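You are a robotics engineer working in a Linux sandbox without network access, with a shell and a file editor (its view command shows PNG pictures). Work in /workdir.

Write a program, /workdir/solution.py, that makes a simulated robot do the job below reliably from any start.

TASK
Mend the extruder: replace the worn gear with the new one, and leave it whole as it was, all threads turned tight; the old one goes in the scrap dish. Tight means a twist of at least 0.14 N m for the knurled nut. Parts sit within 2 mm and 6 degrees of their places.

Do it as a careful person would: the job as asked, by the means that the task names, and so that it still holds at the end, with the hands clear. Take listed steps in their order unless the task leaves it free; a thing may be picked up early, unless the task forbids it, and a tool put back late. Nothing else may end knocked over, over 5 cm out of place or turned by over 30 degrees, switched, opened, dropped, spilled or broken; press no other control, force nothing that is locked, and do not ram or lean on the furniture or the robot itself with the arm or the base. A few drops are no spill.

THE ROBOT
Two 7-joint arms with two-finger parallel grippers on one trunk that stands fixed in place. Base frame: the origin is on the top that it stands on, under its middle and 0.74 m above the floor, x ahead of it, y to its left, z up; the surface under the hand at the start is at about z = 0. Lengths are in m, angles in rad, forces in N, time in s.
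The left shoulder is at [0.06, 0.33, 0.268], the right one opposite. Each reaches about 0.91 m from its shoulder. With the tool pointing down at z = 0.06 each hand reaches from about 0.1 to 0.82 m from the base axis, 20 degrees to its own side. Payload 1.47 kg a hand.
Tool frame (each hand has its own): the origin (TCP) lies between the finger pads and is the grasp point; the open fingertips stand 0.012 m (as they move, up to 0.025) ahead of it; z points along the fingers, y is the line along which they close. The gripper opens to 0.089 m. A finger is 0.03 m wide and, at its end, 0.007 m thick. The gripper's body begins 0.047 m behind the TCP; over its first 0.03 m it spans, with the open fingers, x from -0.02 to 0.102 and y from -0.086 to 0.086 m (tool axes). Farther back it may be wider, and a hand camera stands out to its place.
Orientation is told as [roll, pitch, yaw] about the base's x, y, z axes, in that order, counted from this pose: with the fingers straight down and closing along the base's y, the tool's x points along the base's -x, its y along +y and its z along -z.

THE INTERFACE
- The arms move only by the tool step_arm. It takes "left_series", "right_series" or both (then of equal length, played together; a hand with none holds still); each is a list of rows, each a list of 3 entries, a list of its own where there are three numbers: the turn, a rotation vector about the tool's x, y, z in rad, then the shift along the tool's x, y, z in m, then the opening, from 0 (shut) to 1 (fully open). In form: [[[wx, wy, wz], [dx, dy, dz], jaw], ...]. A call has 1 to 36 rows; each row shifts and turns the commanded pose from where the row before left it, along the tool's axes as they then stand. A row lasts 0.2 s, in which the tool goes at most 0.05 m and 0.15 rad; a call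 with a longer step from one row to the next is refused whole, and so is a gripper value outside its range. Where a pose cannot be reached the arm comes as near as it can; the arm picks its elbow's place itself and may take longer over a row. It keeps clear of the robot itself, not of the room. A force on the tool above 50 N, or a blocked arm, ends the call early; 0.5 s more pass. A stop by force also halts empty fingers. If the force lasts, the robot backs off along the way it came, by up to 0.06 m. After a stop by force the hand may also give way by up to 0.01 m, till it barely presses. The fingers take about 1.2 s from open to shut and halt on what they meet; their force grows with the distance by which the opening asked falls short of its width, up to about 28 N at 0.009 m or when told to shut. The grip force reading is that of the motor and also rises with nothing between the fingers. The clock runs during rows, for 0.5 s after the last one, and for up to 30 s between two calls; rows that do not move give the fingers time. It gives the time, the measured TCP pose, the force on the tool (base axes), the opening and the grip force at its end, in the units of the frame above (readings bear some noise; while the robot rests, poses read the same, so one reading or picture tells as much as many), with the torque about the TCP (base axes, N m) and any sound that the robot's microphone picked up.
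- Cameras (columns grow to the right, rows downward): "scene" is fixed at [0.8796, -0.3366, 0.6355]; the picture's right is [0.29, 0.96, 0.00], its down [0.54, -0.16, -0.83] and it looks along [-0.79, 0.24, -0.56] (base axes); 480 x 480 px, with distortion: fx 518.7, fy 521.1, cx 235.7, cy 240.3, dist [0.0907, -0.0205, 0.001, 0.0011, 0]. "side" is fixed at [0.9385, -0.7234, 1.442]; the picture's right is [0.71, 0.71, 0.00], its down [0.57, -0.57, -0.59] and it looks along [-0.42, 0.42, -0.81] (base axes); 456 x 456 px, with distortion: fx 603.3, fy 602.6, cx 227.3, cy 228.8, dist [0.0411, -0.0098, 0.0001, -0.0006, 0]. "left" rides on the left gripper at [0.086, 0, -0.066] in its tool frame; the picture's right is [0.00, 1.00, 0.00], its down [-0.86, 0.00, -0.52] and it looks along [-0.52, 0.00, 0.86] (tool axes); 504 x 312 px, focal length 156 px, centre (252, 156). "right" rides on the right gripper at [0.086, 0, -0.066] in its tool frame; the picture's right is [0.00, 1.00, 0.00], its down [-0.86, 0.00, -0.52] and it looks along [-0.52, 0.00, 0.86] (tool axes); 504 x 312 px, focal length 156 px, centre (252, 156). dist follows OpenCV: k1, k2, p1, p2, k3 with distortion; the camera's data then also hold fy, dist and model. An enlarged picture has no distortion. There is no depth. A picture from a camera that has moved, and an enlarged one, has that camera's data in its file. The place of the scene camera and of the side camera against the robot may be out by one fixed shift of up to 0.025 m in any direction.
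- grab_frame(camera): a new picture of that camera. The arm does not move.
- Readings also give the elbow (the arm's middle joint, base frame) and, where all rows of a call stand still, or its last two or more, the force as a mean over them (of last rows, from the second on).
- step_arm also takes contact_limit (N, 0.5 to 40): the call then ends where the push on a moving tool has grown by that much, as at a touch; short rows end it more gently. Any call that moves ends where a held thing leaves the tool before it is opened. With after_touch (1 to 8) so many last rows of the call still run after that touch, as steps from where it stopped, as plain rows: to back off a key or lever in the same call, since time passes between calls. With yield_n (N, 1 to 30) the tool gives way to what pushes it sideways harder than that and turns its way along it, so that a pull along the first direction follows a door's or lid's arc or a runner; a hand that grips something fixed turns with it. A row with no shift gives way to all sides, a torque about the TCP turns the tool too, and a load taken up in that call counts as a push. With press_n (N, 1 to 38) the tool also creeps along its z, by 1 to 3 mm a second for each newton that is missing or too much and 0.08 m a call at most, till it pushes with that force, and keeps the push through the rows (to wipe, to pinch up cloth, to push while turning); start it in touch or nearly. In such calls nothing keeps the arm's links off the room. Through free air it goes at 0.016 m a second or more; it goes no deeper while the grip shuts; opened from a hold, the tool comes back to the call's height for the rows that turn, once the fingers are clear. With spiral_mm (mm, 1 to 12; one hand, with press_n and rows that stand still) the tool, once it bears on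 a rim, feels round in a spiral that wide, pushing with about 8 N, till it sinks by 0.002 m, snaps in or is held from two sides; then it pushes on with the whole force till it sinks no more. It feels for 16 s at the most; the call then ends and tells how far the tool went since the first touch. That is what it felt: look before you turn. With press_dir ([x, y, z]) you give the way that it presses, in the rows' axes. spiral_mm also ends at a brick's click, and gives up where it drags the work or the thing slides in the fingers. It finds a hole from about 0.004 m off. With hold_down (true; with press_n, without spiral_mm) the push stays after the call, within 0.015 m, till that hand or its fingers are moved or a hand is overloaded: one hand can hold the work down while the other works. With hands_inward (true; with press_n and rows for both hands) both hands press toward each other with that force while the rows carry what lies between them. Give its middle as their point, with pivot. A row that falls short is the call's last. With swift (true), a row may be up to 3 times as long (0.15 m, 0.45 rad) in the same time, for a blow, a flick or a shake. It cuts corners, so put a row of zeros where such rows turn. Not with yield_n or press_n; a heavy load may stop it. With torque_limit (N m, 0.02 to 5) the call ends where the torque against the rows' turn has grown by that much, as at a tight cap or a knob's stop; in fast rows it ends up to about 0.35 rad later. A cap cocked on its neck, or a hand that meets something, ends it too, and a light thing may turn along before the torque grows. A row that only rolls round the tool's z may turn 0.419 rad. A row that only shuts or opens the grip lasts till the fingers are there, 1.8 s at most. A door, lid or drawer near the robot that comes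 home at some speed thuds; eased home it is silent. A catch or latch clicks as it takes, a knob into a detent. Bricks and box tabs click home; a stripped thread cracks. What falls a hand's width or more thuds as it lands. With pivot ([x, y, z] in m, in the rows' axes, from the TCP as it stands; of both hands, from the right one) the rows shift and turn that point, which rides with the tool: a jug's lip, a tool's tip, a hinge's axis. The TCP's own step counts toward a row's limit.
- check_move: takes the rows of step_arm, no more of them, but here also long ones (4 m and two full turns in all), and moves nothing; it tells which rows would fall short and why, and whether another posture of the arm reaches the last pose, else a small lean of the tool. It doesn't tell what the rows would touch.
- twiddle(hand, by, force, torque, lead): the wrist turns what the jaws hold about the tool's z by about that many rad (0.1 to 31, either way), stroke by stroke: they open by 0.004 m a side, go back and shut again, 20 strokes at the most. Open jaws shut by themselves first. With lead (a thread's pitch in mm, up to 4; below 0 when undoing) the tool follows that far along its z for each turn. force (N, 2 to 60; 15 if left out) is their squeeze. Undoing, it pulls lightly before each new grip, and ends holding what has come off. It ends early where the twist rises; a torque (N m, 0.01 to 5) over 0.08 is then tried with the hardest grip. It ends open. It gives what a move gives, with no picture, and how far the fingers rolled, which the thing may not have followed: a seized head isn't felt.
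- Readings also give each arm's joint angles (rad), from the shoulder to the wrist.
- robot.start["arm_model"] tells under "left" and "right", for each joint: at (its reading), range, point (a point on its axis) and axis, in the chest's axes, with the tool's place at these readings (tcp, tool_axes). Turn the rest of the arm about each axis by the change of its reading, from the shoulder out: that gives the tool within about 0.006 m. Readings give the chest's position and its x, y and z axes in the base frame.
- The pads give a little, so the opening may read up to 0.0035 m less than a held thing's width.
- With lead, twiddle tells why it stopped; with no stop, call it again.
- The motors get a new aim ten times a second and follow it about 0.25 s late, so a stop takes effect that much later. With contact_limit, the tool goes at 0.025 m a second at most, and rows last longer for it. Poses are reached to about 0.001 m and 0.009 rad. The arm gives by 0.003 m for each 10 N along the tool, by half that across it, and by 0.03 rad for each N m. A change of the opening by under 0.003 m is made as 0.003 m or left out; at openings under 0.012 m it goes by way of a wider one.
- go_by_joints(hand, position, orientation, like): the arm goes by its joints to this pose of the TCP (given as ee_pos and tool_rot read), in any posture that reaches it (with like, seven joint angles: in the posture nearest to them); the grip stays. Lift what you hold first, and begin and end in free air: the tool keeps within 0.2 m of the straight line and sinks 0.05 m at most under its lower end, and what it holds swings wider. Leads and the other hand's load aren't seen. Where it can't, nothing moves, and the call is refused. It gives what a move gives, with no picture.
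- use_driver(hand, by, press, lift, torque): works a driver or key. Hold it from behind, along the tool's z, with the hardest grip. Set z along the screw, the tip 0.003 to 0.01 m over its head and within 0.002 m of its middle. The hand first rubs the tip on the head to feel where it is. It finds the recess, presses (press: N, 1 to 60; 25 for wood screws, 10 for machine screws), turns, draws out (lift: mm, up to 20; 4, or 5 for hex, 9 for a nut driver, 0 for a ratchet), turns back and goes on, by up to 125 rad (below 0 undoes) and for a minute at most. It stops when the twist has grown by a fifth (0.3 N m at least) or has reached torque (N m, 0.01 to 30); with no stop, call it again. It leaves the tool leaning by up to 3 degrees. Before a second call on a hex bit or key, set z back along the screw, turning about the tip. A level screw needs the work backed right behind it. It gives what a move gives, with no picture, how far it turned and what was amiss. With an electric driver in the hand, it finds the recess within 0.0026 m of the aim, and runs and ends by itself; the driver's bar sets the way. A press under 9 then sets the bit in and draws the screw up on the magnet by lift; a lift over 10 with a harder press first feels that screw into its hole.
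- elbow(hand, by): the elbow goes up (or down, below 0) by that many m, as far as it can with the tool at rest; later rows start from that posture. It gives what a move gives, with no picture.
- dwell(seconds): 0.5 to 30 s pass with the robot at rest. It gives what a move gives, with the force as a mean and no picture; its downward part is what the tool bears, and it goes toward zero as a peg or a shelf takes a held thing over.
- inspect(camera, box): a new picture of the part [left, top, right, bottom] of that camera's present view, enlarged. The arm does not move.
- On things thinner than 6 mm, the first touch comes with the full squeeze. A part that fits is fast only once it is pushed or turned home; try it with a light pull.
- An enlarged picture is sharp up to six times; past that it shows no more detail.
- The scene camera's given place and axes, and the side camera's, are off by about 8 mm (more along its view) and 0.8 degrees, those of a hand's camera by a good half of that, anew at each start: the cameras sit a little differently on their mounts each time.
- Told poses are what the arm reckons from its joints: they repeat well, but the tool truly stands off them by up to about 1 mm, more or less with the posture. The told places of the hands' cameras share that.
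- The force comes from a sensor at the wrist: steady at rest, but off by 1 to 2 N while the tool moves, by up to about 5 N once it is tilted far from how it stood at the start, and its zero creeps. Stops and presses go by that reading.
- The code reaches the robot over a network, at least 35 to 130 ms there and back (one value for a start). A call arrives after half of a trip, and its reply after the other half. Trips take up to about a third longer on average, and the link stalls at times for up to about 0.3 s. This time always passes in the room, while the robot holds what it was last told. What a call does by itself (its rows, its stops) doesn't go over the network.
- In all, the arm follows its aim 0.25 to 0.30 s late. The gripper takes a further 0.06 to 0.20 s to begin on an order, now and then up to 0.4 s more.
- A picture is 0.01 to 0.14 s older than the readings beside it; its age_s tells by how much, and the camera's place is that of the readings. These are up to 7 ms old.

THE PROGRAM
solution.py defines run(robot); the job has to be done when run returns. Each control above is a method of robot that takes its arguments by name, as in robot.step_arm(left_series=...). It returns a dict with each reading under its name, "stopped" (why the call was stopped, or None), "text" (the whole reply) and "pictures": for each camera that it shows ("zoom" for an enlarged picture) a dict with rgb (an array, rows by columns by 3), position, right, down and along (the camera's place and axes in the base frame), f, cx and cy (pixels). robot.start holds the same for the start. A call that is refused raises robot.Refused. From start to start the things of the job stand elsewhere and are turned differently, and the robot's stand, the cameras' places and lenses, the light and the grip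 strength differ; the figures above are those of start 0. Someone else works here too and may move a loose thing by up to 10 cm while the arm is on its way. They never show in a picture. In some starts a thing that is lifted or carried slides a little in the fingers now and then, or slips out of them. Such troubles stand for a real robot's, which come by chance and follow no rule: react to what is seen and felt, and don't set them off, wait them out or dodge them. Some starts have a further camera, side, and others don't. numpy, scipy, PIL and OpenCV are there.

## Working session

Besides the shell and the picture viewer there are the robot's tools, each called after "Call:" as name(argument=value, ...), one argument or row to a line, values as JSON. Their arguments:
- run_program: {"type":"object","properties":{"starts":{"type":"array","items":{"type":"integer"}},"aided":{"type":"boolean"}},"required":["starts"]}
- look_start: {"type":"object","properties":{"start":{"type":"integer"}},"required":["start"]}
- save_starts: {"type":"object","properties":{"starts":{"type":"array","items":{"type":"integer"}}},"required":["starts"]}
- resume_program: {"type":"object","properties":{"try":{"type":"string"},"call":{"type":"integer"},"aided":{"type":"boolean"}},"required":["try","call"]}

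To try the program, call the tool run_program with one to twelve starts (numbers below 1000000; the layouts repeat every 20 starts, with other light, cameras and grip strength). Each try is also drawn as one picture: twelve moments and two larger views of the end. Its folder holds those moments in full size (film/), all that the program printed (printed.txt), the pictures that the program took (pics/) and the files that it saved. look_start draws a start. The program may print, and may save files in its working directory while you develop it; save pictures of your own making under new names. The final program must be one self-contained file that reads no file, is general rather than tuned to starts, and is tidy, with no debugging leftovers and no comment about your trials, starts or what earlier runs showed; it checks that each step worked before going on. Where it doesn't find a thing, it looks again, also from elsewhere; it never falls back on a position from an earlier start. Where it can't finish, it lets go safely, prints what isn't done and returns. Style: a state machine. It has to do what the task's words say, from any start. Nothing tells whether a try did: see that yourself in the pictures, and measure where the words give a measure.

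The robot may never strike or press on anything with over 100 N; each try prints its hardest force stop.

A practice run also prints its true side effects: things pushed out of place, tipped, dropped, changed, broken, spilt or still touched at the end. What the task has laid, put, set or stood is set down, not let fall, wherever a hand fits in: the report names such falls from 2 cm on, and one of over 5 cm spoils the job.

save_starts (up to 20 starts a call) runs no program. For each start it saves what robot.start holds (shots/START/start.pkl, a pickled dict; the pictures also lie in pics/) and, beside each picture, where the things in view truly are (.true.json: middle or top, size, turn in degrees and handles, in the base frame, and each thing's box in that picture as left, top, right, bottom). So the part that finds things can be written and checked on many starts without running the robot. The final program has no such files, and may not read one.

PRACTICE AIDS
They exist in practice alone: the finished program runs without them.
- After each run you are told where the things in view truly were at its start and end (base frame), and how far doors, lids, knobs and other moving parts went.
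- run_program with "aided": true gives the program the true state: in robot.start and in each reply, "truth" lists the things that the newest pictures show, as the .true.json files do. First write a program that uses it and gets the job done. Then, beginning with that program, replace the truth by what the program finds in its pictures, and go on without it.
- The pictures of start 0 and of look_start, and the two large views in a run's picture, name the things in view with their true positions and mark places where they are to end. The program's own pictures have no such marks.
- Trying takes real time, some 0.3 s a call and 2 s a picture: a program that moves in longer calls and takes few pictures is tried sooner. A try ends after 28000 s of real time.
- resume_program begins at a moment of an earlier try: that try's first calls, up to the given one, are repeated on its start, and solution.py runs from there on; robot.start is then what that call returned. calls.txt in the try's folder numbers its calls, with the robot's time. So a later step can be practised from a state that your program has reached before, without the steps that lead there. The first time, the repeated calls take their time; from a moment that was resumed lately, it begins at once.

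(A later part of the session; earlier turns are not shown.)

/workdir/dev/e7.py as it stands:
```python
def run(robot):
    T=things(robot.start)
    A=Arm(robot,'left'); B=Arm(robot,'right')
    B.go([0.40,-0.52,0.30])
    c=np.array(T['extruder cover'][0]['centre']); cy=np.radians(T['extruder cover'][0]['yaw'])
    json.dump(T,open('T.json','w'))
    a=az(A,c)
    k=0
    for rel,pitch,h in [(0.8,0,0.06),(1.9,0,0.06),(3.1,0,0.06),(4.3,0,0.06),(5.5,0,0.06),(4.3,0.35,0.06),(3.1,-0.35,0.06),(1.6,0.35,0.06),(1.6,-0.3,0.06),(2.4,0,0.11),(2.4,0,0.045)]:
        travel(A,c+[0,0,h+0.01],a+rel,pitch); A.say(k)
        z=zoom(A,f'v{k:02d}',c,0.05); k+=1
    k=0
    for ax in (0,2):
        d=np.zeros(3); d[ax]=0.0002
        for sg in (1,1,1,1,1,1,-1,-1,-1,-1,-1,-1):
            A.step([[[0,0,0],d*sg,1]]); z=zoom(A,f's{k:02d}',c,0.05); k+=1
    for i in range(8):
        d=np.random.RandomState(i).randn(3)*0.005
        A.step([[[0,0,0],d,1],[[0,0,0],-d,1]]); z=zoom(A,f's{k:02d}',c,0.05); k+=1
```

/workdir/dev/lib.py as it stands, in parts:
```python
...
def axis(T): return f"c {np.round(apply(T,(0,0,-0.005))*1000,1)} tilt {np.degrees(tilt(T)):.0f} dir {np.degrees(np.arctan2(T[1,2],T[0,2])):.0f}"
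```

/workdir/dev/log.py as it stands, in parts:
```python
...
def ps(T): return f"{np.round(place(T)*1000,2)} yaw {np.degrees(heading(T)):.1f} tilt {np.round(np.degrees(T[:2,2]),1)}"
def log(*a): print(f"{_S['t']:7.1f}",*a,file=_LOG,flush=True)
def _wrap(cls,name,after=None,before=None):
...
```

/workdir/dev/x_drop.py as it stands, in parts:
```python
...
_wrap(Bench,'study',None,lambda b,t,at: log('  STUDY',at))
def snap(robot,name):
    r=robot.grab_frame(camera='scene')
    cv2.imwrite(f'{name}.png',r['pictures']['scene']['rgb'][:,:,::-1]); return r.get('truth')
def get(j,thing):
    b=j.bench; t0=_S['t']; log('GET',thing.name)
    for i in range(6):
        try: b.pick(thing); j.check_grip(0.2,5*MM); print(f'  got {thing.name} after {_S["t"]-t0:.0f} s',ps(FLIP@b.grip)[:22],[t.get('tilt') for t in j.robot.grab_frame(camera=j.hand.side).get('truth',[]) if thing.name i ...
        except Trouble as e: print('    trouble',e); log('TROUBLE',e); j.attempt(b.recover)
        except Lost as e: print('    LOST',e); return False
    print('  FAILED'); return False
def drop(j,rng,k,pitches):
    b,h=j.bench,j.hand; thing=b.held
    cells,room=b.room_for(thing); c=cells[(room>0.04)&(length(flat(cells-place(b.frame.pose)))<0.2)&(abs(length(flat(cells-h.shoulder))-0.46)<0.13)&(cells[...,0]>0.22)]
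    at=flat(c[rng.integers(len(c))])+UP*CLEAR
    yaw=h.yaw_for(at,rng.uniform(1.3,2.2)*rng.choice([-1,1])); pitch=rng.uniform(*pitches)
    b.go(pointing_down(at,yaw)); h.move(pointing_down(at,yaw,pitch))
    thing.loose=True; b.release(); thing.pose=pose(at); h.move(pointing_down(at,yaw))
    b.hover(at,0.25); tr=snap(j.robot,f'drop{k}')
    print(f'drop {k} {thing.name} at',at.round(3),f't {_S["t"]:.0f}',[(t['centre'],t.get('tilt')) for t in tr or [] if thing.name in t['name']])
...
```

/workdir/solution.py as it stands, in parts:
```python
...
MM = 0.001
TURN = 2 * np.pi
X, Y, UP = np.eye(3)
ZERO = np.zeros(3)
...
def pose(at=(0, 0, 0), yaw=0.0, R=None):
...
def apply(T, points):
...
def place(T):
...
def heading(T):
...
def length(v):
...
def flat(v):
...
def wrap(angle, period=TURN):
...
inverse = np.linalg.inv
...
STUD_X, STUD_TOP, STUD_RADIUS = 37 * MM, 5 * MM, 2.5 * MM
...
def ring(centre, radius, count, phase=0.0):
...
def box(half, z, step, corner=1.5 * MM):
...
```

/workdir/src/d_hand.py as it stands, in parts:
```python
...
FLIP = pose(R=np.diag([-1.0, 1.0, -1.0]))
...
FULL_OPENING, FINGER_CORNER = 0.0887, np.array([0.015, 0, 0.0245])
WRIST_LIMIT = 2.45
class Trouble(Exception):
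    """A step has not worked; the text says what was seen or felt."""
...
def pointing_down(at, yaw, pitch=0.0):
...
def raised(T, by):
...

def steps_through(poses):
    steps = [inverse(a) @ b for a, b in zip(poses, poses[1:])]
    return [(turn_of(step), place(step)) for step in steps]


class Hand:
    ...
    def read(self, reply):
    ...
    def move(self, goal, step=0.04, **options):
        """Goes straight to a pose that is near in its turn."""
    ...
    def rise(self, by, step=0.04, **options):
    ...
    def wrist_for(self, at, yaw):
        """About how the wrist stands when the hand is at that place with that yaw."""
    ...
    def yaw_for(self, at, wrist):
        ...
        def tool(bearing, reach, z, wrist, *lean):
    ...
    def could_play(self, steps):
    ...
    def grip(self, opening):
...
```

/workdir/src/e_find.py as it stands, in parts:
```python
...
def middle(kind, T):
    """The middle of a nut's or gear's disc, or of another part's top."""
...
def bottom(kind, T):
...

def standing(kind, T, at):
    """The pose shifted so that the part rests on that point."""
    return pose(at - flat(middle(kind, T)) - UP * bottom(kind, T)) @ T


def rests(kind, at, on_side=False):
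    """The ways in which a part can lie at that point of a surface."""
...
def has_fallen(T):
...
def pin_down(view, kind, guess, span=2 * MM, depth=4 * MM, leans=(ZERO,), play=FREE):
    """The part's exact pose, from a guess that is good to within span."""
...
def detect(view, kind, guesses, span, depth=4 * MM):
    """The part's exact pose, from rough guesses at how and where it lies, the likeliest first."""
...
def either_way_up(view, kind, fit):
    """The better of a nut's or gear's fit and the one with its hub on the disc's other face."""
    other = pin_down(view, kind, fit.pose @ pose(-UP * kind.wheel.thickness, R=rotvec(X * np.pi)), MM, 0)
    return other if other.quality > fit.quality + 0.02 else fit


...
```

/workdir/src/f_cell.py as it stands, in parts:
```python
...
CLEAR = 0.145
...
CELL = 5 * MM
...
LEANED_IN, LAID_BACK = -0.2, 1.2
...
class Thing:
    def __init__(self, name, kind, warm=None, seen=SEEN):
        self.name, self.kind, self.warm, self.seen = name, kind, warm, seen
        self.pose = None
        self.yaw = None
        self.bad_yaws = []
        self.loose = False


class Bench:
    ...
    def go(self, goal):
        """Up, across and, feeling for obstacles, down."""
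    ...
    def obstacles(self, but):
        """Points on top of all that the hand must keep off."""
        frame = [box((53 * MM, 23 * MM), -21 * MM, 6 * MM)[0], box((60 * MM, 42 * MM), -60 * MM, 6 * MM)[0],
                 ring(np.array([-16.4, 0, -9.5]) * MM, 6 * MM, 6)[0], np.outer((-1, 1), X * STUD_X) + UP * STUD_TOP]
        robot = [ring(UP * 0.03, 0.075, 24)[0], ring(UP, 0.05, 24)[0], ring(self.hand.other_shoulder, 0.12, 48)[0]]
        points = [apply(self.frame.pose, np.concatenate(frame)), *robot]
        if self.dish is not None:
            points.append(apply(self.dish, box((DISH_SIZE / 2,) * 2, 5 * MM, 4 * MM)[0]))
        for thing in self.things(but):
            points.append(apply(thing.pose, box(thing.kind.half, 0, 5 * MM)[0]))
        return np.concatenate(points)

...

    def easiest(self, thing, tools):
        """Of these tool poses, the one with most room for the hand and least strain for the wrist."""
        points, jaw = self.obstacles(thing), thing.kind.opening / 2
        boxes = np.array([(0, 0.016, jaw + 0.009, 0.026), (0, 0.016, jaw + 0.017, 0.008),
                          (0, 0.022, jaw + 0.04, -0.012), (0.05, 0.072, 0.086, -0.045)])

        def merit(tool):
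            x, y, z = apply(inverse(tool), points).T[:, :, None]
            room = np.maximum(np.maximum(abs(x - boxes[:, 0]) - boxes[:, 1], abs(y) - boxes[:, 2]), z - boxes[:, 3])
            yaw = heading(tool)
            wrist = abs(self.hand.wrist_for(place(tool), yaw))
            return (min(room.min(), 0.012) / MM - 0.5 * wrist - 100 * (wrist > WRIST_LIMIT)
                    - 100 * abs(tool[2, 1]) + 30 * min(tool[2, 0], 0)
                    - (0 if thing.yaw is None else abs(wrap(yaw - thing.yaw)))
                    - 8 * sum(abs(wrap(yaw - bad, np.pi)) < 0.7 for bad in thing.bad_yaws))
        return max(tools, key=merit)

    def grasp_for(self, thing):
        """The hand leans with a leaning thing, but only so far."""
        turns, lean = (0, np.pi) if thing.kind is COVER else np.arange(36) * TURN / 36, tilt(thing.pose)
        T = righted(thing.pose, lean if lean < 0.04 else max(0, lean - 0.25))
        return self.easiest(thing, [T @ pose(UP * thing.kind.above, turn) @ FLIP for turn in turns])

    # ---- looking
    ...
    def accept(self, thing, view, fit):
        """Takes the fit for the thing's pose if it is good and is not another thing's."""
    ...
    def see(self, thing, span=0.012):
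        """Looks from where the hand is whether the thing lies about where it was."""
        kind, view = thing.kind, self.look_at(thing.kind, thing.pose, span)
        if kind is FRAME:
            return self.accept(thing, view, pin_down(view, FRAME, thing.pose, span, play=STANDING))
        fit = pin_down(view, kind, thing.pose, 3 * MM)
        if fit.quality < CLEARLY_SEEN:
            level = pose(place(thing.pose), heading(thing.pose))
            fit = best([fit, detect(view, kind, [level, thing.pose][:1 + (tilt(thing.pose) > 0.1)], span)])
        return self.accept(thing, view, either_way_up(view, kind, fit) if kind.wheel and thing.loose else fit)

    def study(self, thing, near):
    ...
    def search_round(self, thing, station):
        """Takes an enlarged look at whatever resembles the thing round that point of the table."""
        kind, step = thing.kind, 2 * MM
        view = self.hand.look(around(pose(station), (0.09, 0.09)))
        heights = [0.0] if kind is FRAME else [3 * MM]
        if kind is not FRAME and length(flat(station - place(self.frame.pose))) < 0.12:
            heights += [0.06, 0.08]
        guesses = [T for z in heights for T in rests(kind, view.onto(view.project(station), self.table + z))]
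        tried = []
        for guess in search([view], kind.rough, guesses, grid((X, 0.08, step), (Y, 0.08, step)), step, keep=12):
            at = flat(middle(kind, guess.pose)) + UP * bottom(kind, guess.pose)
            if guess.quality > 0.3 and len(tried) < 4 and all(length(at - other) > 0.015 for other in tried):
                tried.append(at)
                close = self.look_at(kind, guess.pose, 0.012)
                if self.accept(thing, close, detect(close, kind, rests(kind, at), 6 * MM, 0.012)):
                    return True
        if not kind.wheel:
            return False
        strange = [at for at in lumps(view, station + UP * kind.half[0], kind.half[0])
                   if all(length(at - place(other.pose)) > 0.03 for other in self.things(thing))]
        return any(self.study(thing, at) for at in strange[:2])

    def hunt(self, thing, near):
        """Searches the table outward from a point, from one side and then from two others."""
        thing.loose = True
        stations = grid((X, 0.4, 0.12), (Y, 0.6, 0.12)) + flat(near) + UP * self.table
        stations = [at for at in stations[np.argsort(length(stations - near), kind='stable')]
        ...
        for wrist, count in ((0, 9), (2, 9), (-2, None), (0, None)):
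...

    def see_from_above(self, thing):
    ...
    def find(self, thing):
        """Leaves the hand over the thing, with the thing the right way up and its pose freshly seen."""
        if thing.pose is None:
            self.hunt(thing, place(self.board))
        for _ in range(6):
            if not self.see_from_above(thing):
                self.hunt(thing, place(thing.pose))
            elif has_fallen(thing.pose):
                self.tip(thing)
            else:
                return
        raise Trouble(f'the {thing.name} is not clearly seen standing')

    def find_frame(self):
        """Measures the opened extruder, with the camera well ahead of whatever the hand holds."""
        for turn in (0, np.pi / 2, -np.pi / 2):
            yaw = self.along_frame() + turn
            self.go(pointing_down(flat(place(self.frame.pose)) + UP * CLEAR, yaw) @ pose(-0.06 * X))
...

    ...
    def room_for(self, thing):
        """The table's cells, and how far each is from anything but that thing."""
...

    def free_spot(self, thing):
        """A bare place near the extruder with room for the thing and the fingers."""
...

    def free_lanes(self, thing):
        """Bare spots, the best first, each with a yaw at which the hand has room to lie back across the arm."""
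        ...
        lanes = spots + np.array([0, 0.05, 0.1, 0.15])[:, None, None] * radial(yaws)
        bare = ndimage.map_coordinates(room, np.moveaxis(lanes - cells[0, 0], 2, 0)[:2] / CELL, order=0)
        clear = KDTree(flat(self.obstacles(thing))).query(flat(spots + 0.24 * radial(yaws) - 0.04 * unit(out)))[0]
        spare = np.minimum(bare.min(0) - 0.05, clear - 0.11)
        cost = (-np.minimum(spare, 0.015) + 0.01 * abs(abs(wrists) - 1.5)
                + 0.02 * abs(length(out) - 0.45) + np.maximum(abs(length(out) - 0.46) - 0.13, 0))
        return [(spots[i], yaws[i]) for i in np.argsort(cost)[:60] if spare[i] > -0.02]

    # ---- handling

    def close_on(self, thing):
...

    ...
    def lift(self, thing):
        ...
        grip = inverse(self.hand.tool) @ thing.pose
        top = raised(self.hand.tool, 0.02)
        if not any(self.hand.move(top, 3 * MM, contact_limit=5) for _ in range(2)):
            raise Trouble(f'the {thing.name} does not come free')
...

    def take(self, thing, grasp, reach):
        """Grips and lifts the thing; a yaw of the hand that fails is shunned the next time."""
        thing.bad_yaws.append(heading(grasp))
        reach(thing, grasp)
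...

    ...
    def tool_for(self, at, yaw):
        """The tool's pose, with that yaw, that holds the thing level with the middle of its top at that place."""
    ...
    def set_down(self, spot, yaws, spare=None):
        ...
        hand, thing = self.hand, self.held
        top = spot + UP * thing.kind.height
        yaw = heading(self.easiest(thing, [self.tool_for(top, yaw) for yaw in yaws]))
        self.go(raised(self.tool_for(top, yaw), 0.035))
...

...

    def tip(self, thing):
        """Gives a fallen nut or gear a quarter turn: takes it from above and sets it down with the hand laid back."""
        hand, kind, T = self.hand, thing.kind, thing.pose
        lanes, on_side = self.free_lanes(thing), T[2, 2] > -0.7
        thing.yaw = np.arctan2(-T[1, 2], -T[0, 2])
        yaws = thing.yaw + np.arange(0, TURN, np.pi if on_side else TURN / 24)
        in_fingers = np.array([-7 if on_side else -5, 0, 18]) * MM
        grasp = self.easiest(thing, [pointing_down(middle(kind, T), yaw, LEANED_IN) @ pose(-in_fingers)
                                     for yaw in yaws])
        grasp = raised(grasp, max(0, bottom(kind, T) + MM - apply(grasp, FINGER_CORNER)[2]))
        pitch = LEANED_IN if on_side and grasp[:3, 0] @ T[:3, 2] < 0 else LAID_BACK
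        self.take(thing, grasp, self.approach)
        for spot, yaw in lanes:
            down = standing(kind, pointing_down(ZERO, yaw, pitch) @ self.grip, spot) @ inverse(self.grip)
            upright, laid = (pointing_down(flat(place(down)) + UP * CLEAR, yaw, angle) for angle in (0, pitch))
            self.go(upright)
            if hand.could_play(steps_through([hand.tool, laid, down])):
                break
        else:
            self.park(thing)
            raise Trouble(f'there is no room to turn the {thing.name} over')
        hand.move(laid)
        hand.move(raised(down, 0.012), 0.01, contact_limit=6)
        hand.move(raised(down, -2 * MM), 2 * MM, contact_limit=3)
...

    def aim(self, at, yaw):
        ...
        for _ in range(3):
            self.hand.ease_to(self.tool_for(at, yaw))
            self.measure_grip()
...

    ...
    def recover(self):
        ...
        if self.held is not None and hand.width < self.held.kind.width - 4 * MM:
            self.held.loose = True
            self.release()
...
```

View /workdir/dev/m.png

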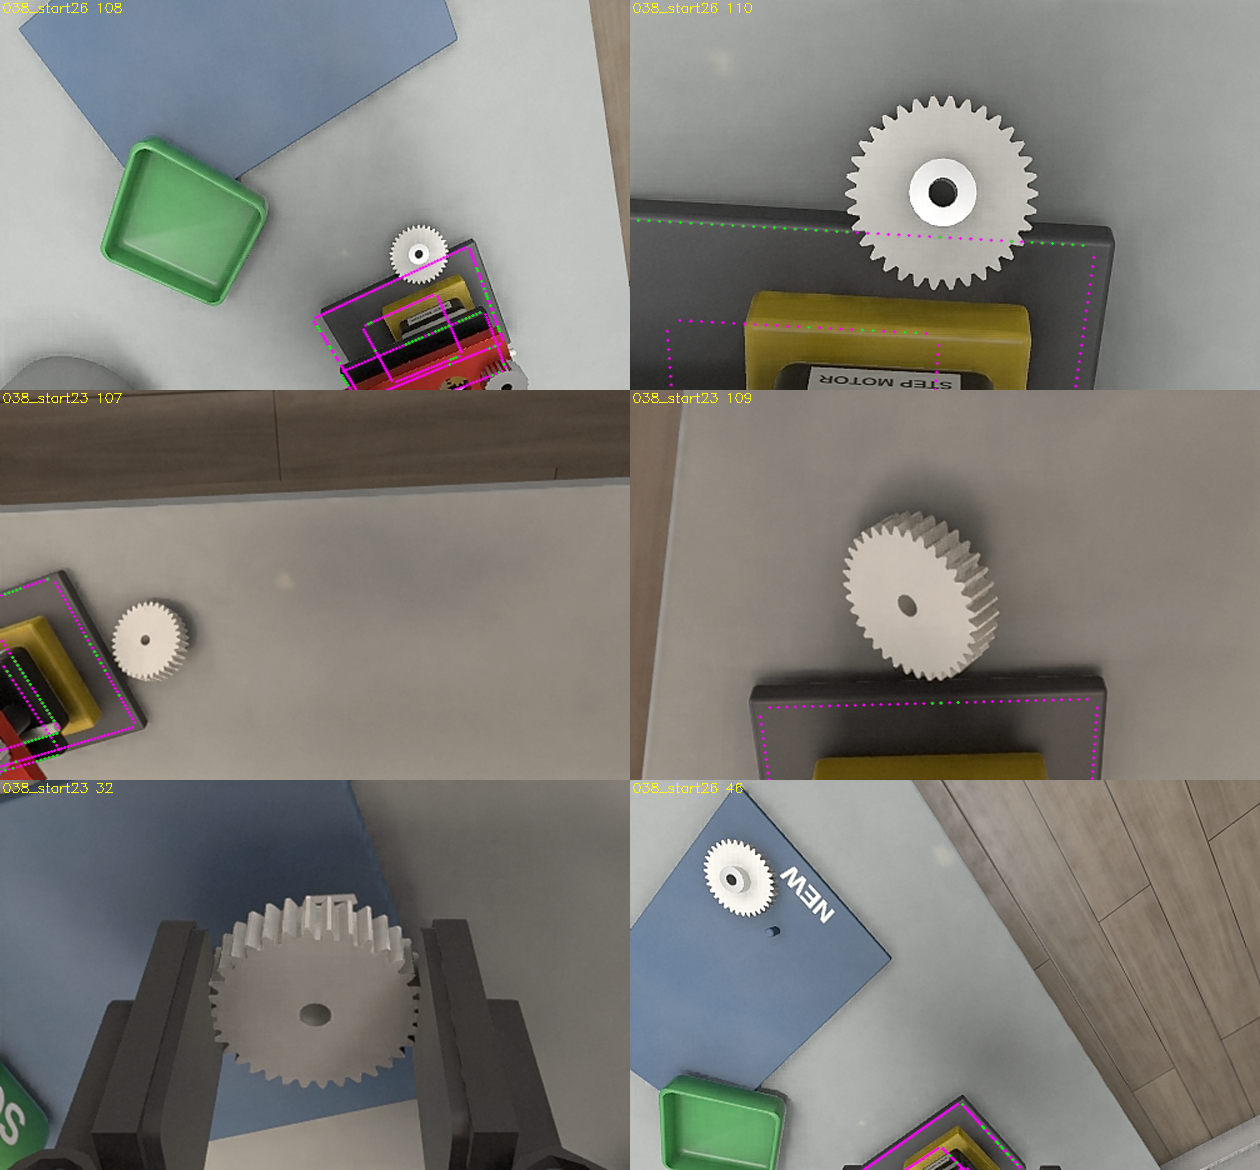

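```bash
cd /workdir && python3 - <<'EOF'
p='src/f_cell.py'; s=open(p).read()
def rep(a,b):
    global s
    assert s.count(a)==1,(s.count(a),a)
    s=s.replace(a,b)
def between(a,b,new):
    global s
    i=s.index(a); j=s.index(b,i); s=s[:i]+new+s[j:]
rep("        self.loose = False\n","        self.strayed = self.raked = False\n")
between("        frame = [box((53 * MM, 23 * MM), -21 * MM","        robot = [","""        frame = [box(np.array([x, y]) * MM, z * MM, 6 * MM)[0]
                 for x, y, z in ((53, 23, -21), (43, 27, -62), (60, 43, -75))]
        frame += [ring(np.array([-16.4, 0, -9.5]) * MM, 6 * MM, 6)[0], np.outer((-1, 1), X * STUD_X) + UP * STUD_TOP]
""")
between("    def easiest(self, thing, tools):","    def grasp_for(self, thing):",'''    def easiest(self, thing, tools, opening=None, axis=UP):
        """Of these tool poses, the one with most room and least strain whose fingers close across the axis."""
        points = self.obstacles(thing)

        def merit(tool):
            yaw = heading(tool)
            wrist = abs(self.hand.wrist_for(place(tool), yaw))
            return (min(clearance(tool, opening or thing.kind.opening, points), 0.012) / MM
                    - 0.5 * wrist - 100 * (wrist > WRIST_LIMIT) - 100 * abs(tool[:3, 1] @ axis)
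                    + 30 * min(tool[2, 0], 0) - (0 if thing.yaw is None else abs(wrap(yaw - thing.yaw)))
                    - 8 * sum(abs(wrap(yaw - bad, np.pi)) < 0.7 for bad in thing.bad_yaws))
        return max(tools, key=merit)

''')
rep("""        return self.easiest(thing, [T @ pose(UP * thing.kind.above, turn) @ FLIP for turn in turns])
""","""        grasps = [T @ pose(UP * thing.kind.above, turn) @ FLIP for turn in turns]
        return self.easiest(thing, grasps, axis=thing.pose[:3, 2] * (lean > 0.25) + UP * (lean <= 0.25))
""")
rep("""        return self.accept(thing, view, either_way_up(view, kind, fit) if kind.wheel and thing.loose else fit)
""","""        return self.accept(thing, view, either_way_up(view, kind, fit) if thing.strayed else fit)
""")
rep("""                if self.accept(thing, close, detect(close, kind, rests(kind, at), 6 * MM, 0.012)):
""","""                fit = detect(close, kind, rests(kind, at), 6 * MM, 0.012)
                if self.accept(thing, close, either_way_up(close, kind, fit)):
""")
rep("""        thing.loose = True
        stations""","""        stations""")
between("        if thing.pose is None:\n            self.hunt(thing, place(self.board))","    def find_frame(self):",'''        if thing.pose is None:
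            self.hunt(thing, place(self.board))
        for _ in range(6):
            before = middle(thing.kind, thing.pose)
            if not self.see_from_above(thing):
                self.hunt(thing, before)
                if length(middle(thing.kind, thing.pose) - before) > 6 * MM:
                    thing.strayed, thing.bad_yaws = True, []
                    continue
            if not has_fallen(thing.pose):
                return
            self.tip(thing)
        raise Trouble(f'the {thing.name} is not clearly seen standing')

''')
rep("""        \"\"\"Leaves the hand over the thing, with the thing the right way up and its pose freshly seen.\"\"\"""","""        \"\"\"Ends with the thing the right way up and its pose freshly seen.\"\"\"""")
rep("""        bare = ndimage.map_coordinates(room, np.moveaxis(lanes - cells[0, 0], 2, 0)[:2] / CELL, order=0)
""","")
rep("spare = np.minimum(bare.min(0) - 0.05, clear - 0.11)","spare = np.minimum(self.room_at(thing, lanes).min(0) - 0.05, clear - 0.11)")
rep("np.argsort(cost)[:60] if spare[i] > -0.02]","np.argsort(cost)[:60:6] if spare[i] > -0.02]")
rep("""    def free_spot(self, thing):""","""    def room_at(self, thing, points):
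        cells, room = self.room_for(thing)
        return ndimage.map_coordinates(room, np.moveaxis(points - cells[0, 0], -1, 0)[:2] / CELL, order=0)

    def free_spot(self, thing):""")
rep("""    # ---- handling
""",'''    def way_out(self, thing):
        """The shift that brings the thing farthest into the open; a long one has to end on the bare table."""
        at, points = flat(middle(thing.kind, thing.pose)), self.obstacles(thing)
        ways = np.concatenate([ring(0, far, 24)[0] for far in (0.015, 0.04, 0.065)])
        walls = KDTree(flat(points[points[:, 2] > bottom(thing.kind, thing.pose) + 3 * MM]))
        gaps, room = walls.query(at + np.linspace(0, 1, 9)[:, None, None] * ways)[0], self.room_at(thing, at + ways)
        barred = (gaps.min(0) < gaps[0] - 3 * MM) | ((length(ways) > 0.02) & (room < 0.02))
        return ways[(np.minimum(gaps[-1], 0.07) + 2 * np.minimum(room, 0.04) - barred).argmax()]

    # ---- handling
''')
between("    def take(self, thing, grasp, reach):","        thing.bad_yaws.append(heading(grasp))",'''    def rake_out(self, thing):
        """Drags the thing into the open under the shut fingertips."""
        hand, way = self.hand, self.way_out(thing)
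        at = flat(middle(thing.kind, thing.pose)) + UP * top(thing.kind, thing.pose)
        touch = self.easiest(thing, [pointing_down(at, yaw, pitch) @ pose((x, 0, -FINGER_CORNER[2]))
                                     for yaw in np.arange(24) * TURN / 24 for pitch in (0, 0.3, -0.3)
                                     for x in (0, 0.01, -0.01)], opening=MM)
        hand.grip(0)
        self.go(raised(touch, 0.02))
        if not hand.move(raised(touch, -0.01), 2 * MM, contact_limit=2):
            down = (hand.tool[:3, :3].T @ -UP).tolist()
            hand.move(pose(way) @ hand.tool, 3 * MM, press_n=3, press_dir=down)
            thing.pose = pose(way) @ thing.pose
        hand.rise(0.03, 5 * MM)

    def take(self, thing, grasp, reach):
        """Grips and lifts the thing; a yaw of the hand that fails is shunned the next time."""
        awkward = bool(thing.bad_yaws) or clearance(grasp, thing.kind.opening, self.obstacles(thing)) < -2 * MM
        low = bottom(thing.kind, thing.pose) < self.table + 0.025
        thing.raked = thing.strayed and awkward and low and not thing.raked
        if thing.raked:
            self.rake_out(thing)
            raise Trouble(f'the {thing.name} lay hemmed in')
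''')
between("    def tip(self, thing):","        hand.move(laid)\n        hand.move(raised(down",'''    def tip(self, thing):
        """Gives a fallen nut or gear a quarter turn: takes it from above and sets it down with the hand laid back.

        One that can only be taken from the wrong side is set down as it is, where there is more room.
        """
        hand, kind, T = self.hand, thing.kind, thing.pose
        lanes, on_side = self.free_lanes(thing), T[2, 2] > -0.7
        if not lanes:
            raise Trouble(f'there is no room to turn the {thing.name} over')
        thing.yaw = np.arctan2(-T[1, 2], -T[0, 2])
        in_fingers = np.array([-7 if on_side else -5, 0, 18]) * MM
        grasp = self.easiest(thing, [pointing_down(middle(kind, T), yaw, LEANED_IN) @ pose(-in_fingers)
                                     for yaw in thing.yaw + np.arange(24) * TURN / 24], axis=T[:3, 2])
        grasp = raised(grasp, max(0, bottom(kind, T) + MM - apply(grasp, FINGER_CORNER)[2]))
        self.take(thing, grasp, self.approach)
        plans = [] if on_side and grasp[:3, 0] @ T[:3, 2] < 0 else [(*lane, LAID_BACK) for lane in lanes]
        for spot, yaw, pitch in plans + [(*lanes[0], LEANED_IN)]:
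            down = standing(kind, pointing_down(ZERO, yaw, pitch) @ self.grip, spot) @ inverse(self.grip)
            upright, laid = (pointing_down(flat(place(down)) + UP * CLEAR, yaw, angle) for angle in (0, pitch))
            self.go(upright)
            if hand.could_play(steps_through([hand.tool, laid, down])):
                break
''')
rep("self.held.loose = True","self.held.strayed = True")
rep("""        top = raised(self.hand.tool, 0.02)
        if not any(self.hand.move(top, 3""","""        free = raised(self.hand.tool, 0.02)
        if not any(self.hand.move(free, 3""")
s=s.replace("top = spot + UP * thing.kind.height","at = spot + UP * thing.kind.height").replace("self.tool_for(top, yaw)","self.tool_for(at, yaw)")
open(p,'w').write(s)

p='src/e_find.py'; s=open(p).read()
rep('''def standing(kind, T, at):''','''def top(kind, T):
    return apply(T, kind.wheel.hull)[:, 2].max() if kind.wheel else T[2, 3]


def standing(kind, T, at):''')
rep('''    other = pin_down(view, kind, fit.pose @''','''    if not kind.wheel:
        return fit
    other = pin_down(view, kind, fit.pose @''')
open(p,'w').write(s)

p='src/d_hand.py'; s=open(p).read()
rep('''def steps_through(poses):''','''def clearance(tool, opening, points):
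    """How far the pads, the fingers, their links and the body with the camera keep off the points."""
    x, y, z = apply(inverse(tool), points).T[:, :, None]
    middle_x, half_x, half_y, front = np.array([(0, 0.016, opening / 2 + 0.009, 0.026),
                                                (0, 0.016, opening / 2 + 0.017, 0.008),
                                                (0, 0.022, opening / 2 + 0.04, -0.012),
                                                (0.05, 0.072, 0.086, -0.045)]).T
    return np.maximum(np.maximum(abs(x - middle_x) - half_x, abs(y) - half_y), z - front).min()


def steps_through(poses):''')
open(p,'w').write(s)

p='dev/x_drop.py'; s=open(p).read()
s=s.replace("thing.loose=True","thing.strayed=True")
s=s.replace("def snap(","_wrap(Bench,'rake_out',lambda r,b,t: log('  RAKED to',place(t.pose)),lambda b,t: (log('  RAKE',ps(t.pose)),print('    rake',b.way_out(t).round(3))))\ndef snap(")
between("    cells,room=b.room_for(thing)","    thing.strayed=True","""    F=b.frame.pose
    while True:
        off=np.array([rng.uniform(-1,1)*0.085,rng.uniform(-1,1)*0.065,0]); at=flat(apply(F,off))+UP*CLEAR
        if abs(off[0])>0.05 or abs(off[1])>0.025: break
    if rng.random()<DISH and b.dish is not None: at=flat(place(b.dish))+UP*CLEAR+rng.uniform(-0.03,0.03,3)*(1,1,0)
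    yaw=h.yaw_for(at,rng.uniform(1.3,2.2)*rng.choice([-1,1])); pitch=rng.uniform(0,0.25)
    b.go(pointing_down(at,yaw,pitch))
""")
s=s.replace("for i in range(6):","for i in range(8):")
open(p,'w').write(s)
EOF
grep -n "loose" src/*.py; (cat src/[a-g]_*.py dev/log.py dev/x_drop.py; echo "WHAT='g';N=5;SEED=2;DISH=0") > solution.py; python3 -c "import ast;ast.parse(open('solution.py').read())"
```

```text
(no output)
```

```bash
cd /workdir; ls; wc -l src/*.py dev/*.py; cat dev/build.sh; ls runs | tail -20
```

```text
dev
pics
runs
shots
solution.py
src
start0
    81 src/a_head.py
   127 src/b_shapes.py
   153 src/c_vision.py
   177 src/d_hand.py
   146 src/e_find.py
   496 src/f_cell.py
   392 src/g_job.py
    68 dev/base.py
    14 dev/dbg.py
    17 dev/e1.py
    20 dev/e10.py
    14 dev/e11.py
    10 dev/e2.py
    24 dev/e3.py
    42 dev/e4.py
    33 dev/e5.py
    31 dev/e6.py
    19 dev/e7.py
    25 dev/e8.py
    54 dev/e9.py
    14 dev/kin.py
    25 dev/lib.py
    70 dev/log.py
    13 dev/mont.py
    23 dev/sum.py
    11 dev/t1.py
     5 dev/t10.py
    13 dev/t11.py
    18 dev/t12.py
    11 dev/t13.py
    33 dev/t2.py
    17 dev/t3.py
    14 dev/t4.py
    38 dev/t5.py
    29 dev/t6.py
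    23 dev/t7.py
    32 dev/t8.py
    30 dev/t9.py
    13 dev/truth.py
   120 dev/vis.py
     8 dev/x_a.py
     7 dev/x_d.py
    51 dev/x_drop.py
    17 dev/x_el.py
    21 dev/x_flip.py
    11 dev/x_res.py
    12 dev/x_tw.py
  2622 total
#!/bin/sh
# build.sh [final]
cd /workdir
if [ "$1" = final ]; then cat src/[a-g]_*.py > solution.py; else cat src/[a-g]_*.py dev/log.py $1 > solution.py; fi
python3 -c "import ast;ast.parse(open('solution.py').read())" && wc -l solution.py
029_start29
030_start29
031_start29
032_start29
033_start29
034_start20
034_start22
034_start23
034_start26
035_start20
035_start23
036_start23
037_start20
037_start22
037_start23
037_start26
038_start20
038_start22
038_start23
038_start26
```

```bash
cd /workdir; cat src/a_head.py src/b_shapes.py src/c_vision.py
```

```text
"""Mend the extruder: nuts and cover off, worn gear to the scrap dish, new gear in, cover on, nuts tight.

One hand does the work. Its camera is first calibrated on the cover. Parts are found by fitting
models of their edges to enlarged pictures, on the table as well as between the fingers.
Lengths are in metres; a pose is a 4 x 4 matrix; a part's origin is the middle of its top face.
"""
from collections import Counter, namedtuple
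from contextlib import suppress
from enum import Enum

import cv2
import numpy as np
from scipy import ndimage
from scipy.spatial import KDTree
from scipy.spatial.transform import Rotation

MM = 0.001
TURN = 2 * np.pi
X, Y, UP = np.eye(3)
ZERO = np.zeros(3)


# ---------------------------------------------------------------- poses

def rotvec(v):
    return cv2.Rodrigues(np.asarray(v, float))[0]


def turn_of(R):
    return Rotation.from_matrix(R[:3, :3]).as_rotvec()


def pose(at=(0, 0, 0), yaw=0.0, R=None):
    T = np.eye(4)
    T[:3, :3] = rotvec(UP * yaw) if R is None else R
    T[:3, 3] = at
    return T


def apply(T, points):
    return np.asarray(points) @ T[:3, :3].T + T[:3, 3]


def place(T):
    return T[:3, 3].copy()


def heading(T):
    return np.arctan2(-T[0, 1], T[1, 1])


def tilt(T):
    return np.arccos(np.clip(T[2, 2], -1, 1))


def righted(T, by):
    """The pose turned by that angle toward the upright."""
    return pose(place(T), R=rotvec(unit(np.cross(T[:3, 2], UP)) * by) @ T[:3, :3])


def length(v):
    return np.linalg.norm(v, axis=-1)


def unit(v):
    return v / (length(v)[..., None] + 1e-12)


def flat(v):
    return np.asarray(v) * (1, 1, 0)


def radial(angle):
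    return np.stack([np.cos(angle), np.sin(angle), np.zeros_like(angle)], -1)


def wrap(angle, period=TURN):
    return (angle + period / 2) % period - period / 2


inverse = np.linalg.inv


# ---------------------------------------------------------------- the parts' edges
# An edge model takes the camera's place in the part's frame and gives points with their tangents.

STUD_X, STUD_TOP, STUD_RADIUS = 37 * MM, 5 * MM, 2.5 * MM
PIN_X, PIN_TOP = 6 * MM, -11.7 * MM
COVER_HALF = np.array([46, 23]) * MM
COVER_HEIGHT = 8 * MM
NUT_HEIGHT, GEAR_HEIGHT = 13 * MM, 17 * MM
GEAR_SEAT = np.array([PIN_X, 0, -9 * MM])


def join(*edges):
    return tuple(np.concatenate(column) for column in zip(*edges))


def ring(centre, radius, count, phase=0.0):
    out = radial((np.arange(count) + phase) * TURN / count)
    return centre + radius * out, np.cross(UP, out)


def line(a, b, step):
    a, b = np.asarray(a, float), np.asarray(b, float)
    count = max(2, round(length(b - a) / step))
    return a + np.outer((np.arange(count) + 0.5) / count, b - a), np.tile(unit(b - a), (count, 1))


def box(half, z, step, corner=1.5 * MM):
    hx, hy = half
    sides = [((hx, corner - hy, z), (hx, hy - corner, z)), ((hx - corner, hy, z), (corner - hx, hy, z))]
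    return join(*(line(np.multiply(a, s), np.multiply(b, s), step)
                  for a, b in sides for s in ((1, 1, 1), (-1, -1, 1))))


def teeth(count, root, tip, stations):
    """Both flanks of every tooth; root and tip are (radius, half width)."""
    out = radial(np.arange(count) * TURN / count)
    side = np.cross(UP, out)
    return join(*((out * (root[0] + s * (tip[0] - root[0])) + sign * side * (root[1] + s * (tip[1] - root[1])),
                   unit(out * (tip[0] - root[0]) + sign * side * (tip[1] - root[1])))
                  for s in stations for sign in (1, -1)))


def rod(a, b, radius, eye, step):
    """The two outlines of a cylinder as seen from the eye."""
    a, b = np.asarray(a, float), np.asarray(b, float)
    side = radius * unit(np.cross(b - a, eye - (a + b) / 2))
    return join(line(a + side, b + side, step), line(a - side, b - side, step))


def facing(edges, eye, least=0.5):
    """The points of a round outline on the side toward the eye."""
    keep = unit(flat(edges[0])) @ unit(eye) > least * length(flat(unit(eye))) + 0.1
    return edges[0][keep], edges[1][keep]


def lowered(edges, depth):
    return edges[0] - depth * UP, edges[1]


def cover_edges(eye):
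    points, along = top = box(COVER_HALF, 0, 2 * MM)
    near = ((eye - points) * np.cross(along, UP)).sum(1) > 0.01
    windows = [ring(X * x, 9 * MM, 24) for x in (-13 * MM, 13 * MM)]
    return join(top, lowered((points[near], along[near]), COVER_HEIGHT), *windows)


class Wheel:
    """A toothed disc with a hub under it; root and tip are a tooth's (radius, half width)."""

    def __init__(self, count, root, tip, thickness, hub, height, bore):
        self.count, self.thickness, self.hub, self.height, self.bore = count, thickness, hub, height, bore
        self.radius = (root[0] + tip[0]) / 2
        self.rim = self.flanks = teeth(count, root, tip, (0.35, 0.65))
        if tip[1]:
            lands = [ring(0, root[0] + 0.16 * MM, count, 0.5), ring(0, tip[0] - 0.25 * MM, count)]
            self.rim, self.flanks = join(self.flanks, *lands), (np.zeros((0, 3)),) * 2
        self.ridges = join(ring(0, root[0], count, 0.5), ring(0, tip[0], count))
        self.turns = np.arange(5) * TURN / count / 5
        self.hull = np.concatenate([ring(0, tip[0], 24)[0], ring(-UP * thickness, tip[0], 24)[0],
                                    ring(-UP * height, hub, 24)[0]])

    def rough(self, eye):
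        circle = ring(0, self.radius, 44)
        return self.seen_from(eye, circle, circle, 20)

    def edges(self, eye):
        return self.seen_from(eye, self.rim, self.flanks, 40)

    def seen_from(self, eye, rim, far_rim, count):
        rise, down = unit(eye + UP * self.thickness / 2)[2], -UP * self.thickness
        bore, collar = ring(0, self.bore, count), ring(-UP * self.height, self.hub, count)
        if rise > 0.45:
            return join(rim, lowered(facing(far_rim, eye), self.thickness), bore)
        if rise < -0.45:
            return join(lowered(rim, self.thickness), facing(far_rim, eye), lowered(bore, self.height), collar)
        near = facing(rim, eye, 0)
        parts = [near, lowered(near, self.thickness), rod(ZERO, down, self.radius, eye, 1.5 * MM),
                 *(line(p, p + down, 3 * MM) for p in facing(self.ridges, eye, 0.3)[0])]
        if rise < 0.2:
            parts += [facing(collar, eye, 0), rod(down, -UP * self.height, self.hub, eye, MM)]
        if abs(rise) > 0.2:
            parts += [lowered(bore, self.height * (rise < 0)),
                      lowered(facing(rim, eye * (-1, -1, 1), 0), self.thickness * (rise < 0))]
        return join(*parts)


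NUT_SHAPE = Wheel(24, (10.37 * MM, 1.3 * MM), (11.07 * MM, 0), 10 * MM, 6.6 * MM, NUT_HEIGHT, 2.75 * MM)
GEAR_SHAPE = Wheel(34, (15.77 * MM, 1.25 * MM), (18.2 * MM, 0.25 * MM), 8 * MM, 6 * MM, GEAR_HEIGHT, 2.6 * MM)


def stud_edges(eye, at=ZERO, foot=0.5 * MM):
    """A stud that stands at that point of the cover's top, from the height foot upward."""
    return join(rod(at + foot * UP, at + (STUD_TOP - 0.8 * MM) * UP, STUD_RADIUS, eye, 0.5 * MM),
                ring(at + STUD_TOP * UP, 1.7 * MM, 12))


def frame_edges(eye):
    """The opened extruder. Its origin is where the middle of the cover's top belongs."""
    tubes = [rod((a * MM, 8.5 * MM, -23 * MM), (b * MM, 8.5 * MM, -23 * MM), 2 * MM, eye, 2 * MM)
             for a, b in ((-52, -7), (19, 52))]
    studs = [stud_edges(eye, X * x, -7 * MM) for x in (-STUD_X, STUD_X)]
    return join(*studs, *tubes,
                ring(np.array([6, 13.5, -19.7]) * MM, 5.5 * MM, 24),
                ring(np.array([PIN_X, 0, PIN_TOP]), 1.7 * MM, 16),
                box((45 * MM, 22.5 * MM), -26.5 * MM, 4 * MM))


# ---------------------------------------------------------------- fitting edges to pictures

def sample(image, uv, how=cv2.INTER_LINEAR):
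    uv = uv.astype(np.float32)
    return cv2.remap(image, uv[..., 0], uv[..., 1], how)


class View:
    """A picture with its camera; mount is the correction of the camera's told pose."""

    def __init__(self, picture, mount=np.eye(4)):
        self.rgb = picture['rgb'].astype(np.float32)
        self.tone = np.sqrt(self.rgb + 10) / 12
        self.size = np.array(self.rgb.shape[1::-1])
        self.f = picture['f']
        self.centre = np.array([picture['cx'], picture['cy']]) - 0.5
        u, _, v = np.linalg.svd(np.stack([picture['right'], picture['down'], picture['along']], 1))
        self.told = pose(picture['position'], R=u @ v)
        self.flows = {}
        self.correct(mount)

    def correct(self, mount):
        camera = self.told @ mount
        self.axes, self.eye = camera[:3, :3], place(camera)

    def project(self, points):
        q = (points - self.eye) @ self.axes
        return self.centre + self.f * q[..., :2] / np.maximum(q[..., 2:], MM)

    def ray(self, uv):
        q = (np.asarray(uv) - self.centre) / self.f
        return np.concatenate([q, np.ones_like(q[..., :1])], -1) @ self.axes.T

    def onto(self, uv, z):
        ray = self.ray(uv)
        return self.eye + ray * (z - self.eye[2]) / np.minimum(ray[..., 2:], -1e-3)

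    def scale(self, point):
        """Pixels to the metre at that point."""
        return self.f / max((point - self.eye) @ self.axes[:, 2], MM)

    def flow(self, blur):
        """The direction of the edges as a double-angle vector, near length 1 on a clear edge."""
        blur = round(blur * 2) / 2
        if blur not in self.flows:
            smooth = cv2.GaussianBlur(self.tone, (0, 0), blur)
            gx, gy = (cv2.Sobel(smooth, -1, *order, scale=1 / 8) for order in ((1, 0), (0, 1)))
            xx, yy, xy = (gx * gx).sum(2), (gy * gy).sum(2), (gx * gy).sum(2)
            self.flows[blur] = np.dstack([xx - yy, 2 * xy]) / (xx + yy + (0.02 / blur) ** 2)[..., None]
        return self.flows[blur]

    def outline(self, model, T):
        """The model's points in the room, their pixels and their normals in the picture."""
        points, along = model(apply(inverse(T), self.eye))
        points, along = apply(T, points), along @ T[:3, :3].T
        uv = self.project(points)
        return points, uv, unit((self.project(points + 0.1 * MM * along) - uv)[:, ::-1] * (1, -1))

    def match(self, model, T, reach):
        """Looks across each of the model's edges, reach pixels either way, for an edge that runs alike."""
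        points, uv, normal = self.outline(model, T)
        steps = np.arange(-reach - 2.5, reach + 2.6, 0.5)
        profile = sample(self.tone, uv[:, None] + steps[:, None] * normal[:, None], cv2.INTER_CUBIC)
        slope = length(ndimage.gaussian_filter1d(profile, 1.2, axis=1, order=1, mode='nearest'))[:, 4:-4]
        steps = steps[5:-5]
        peaks = slope[:, 1:-1] * (slope[:, 1:-1] >= np.maximum(slope[:, :-2], slope[:, 2:]))
        k, i = (peaks * np.exp(-0.5 * (steps / reach) ** 2)).argmax(1), np.arange(len(uv))
        a, b, c = slope[i, k], slope[i, k + 1], slope[i, k + 2]
        found = uv + normal * (steps[k] + 0.25 * (a - c) / np.minimum(a - 2 * b + c, -1e-6))[:, None]
        alike = (sample(self.flow(1), found[None])[0] * doubled(normal)).sum(1) > 0.1
        ok = (peaks[i, k] > 0.006) & alike & ((uv > 3) & (uv < self.size - 4)).all(1)
        return Match(self, apply(inverse(T), points[ok]), found[ok], normal[ok], len(uv))


class Match(namedtuple('Match', 'view points found normal sought')):
    def misfit(self, T):
        """The misfit in pixels, its slope with a shift of each point, and the points in the room."""
        view, points = self.view, apply(T, self.points)
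        uv = view.project(points)
        inward = -(self.normal * (uv - view.centre)).sum(1) / view.f
        depth = (points - view.eye) @ view.axes[:, 2]
        slope = np.c_[self.normal, inward] @ view.axes.T * (view.f / depth)[:, None]
        return ((uv - self.found) * self.normal).sum(1), slope, points


Fit = namedtuple('Fit', 'quality pose')


def doubled(normal):
    return np.stack([normal[:, 0] ** 2 - normal[:, 1] ** 2, 2 * normal[:, 0] * normal[:, 1]], 1)


def nudged(T, step):
    """Shifts a pose and turns it about its own origin."""
    return pose(place(T) + step[:3], R=rotvec(step[3:]) @ T[:3, :3])


def solve(slopes, misfit, tolerance, stiffness=0.0, strain=0.0):
    """One robust least-squares step, held back by springs of that stiffness."""
    weighted = slopes.T / (1 + (misfit / tolerance) ** 2)
    springs = np.eye(slopes.shape[1]) * stiffness
    return -np.linalg.solve(weighted @ slopes + springs, weighted @ misfit + stiffness * strain)


def quality(views, model, T):
    """The share of the model's edges that the pictures show just there."""
    matches = [view.match(model, T, 1.5) for view in views]
    return sum((abs(m.misfit(T)[0]) < 0.8).sum() for m in matches) / sum(m.sought for m in matches)


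def refine(views, model, T, play, axes=np.eye(3), reaches=(4, 2.5, 1.5)):
    """Fits a pose to the edges near it; play says how far it may shift along and turn about the axes."""
    basis = np.kron(np.eye(2), axes) * play
    moved = np.zeros(6)
    for reach in reaches:
        matches = [view.match(model, T, reach) for view in views]
        for _ in range(3):
            misfit, slope, points = join(*(m.misfit(T) for m in matches))
            slopes = np.c_[slope, np.cross(points - place(T), slope)] @ basis
            step = solve(slopes, misfit, reach / 3, 2.0, moved)
            T, moved = nudged(T, basis @ step), moved + step
    return Fit(quality(views, model, T), T)


def search(views, model, guesses, shifts, step, keep=3):
    """Tries every guess at every shift; gives the best poses that differ."""
    flows = [view.flow(max(1, 0.5 * step * view.scale(place(guesses[0])))) for view in views]
    found = []
    for T in guesses:
        score = np.zeros(len(shifts))
        for view, flow in zip(views, flows):
            points, _, normal = view.outline(model, T)
            score += (sample(flow, view.project(points + shifts[:, None])) * doubled(normal)).sum(2).mean(1)
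        for _ in range(keep):
            top = score.argmax()
            found.append(Fit(score[top] / len(views), pose(shifts[top]) @ T))
            score[length(shifts - shifts[top]) < 3 * step] = -np.inf
    return sorted(found, key=lambda fit: -fit.quality)[:keep]


def grid(*spans):
    """All sums of steps along (direction, half range, step)."""
    shifts = np.zeros((1, 3))
    for direction, half, step in spans:
        count = round(half / step)
        shifts = (shifts[:, None] + np.outer(np.arange(-count, count + 1) * step, direction)).reshape(-1, 3)
    return shifts


def best(fits):
    return max(fits, key=lambda fit: fit.quality)
```

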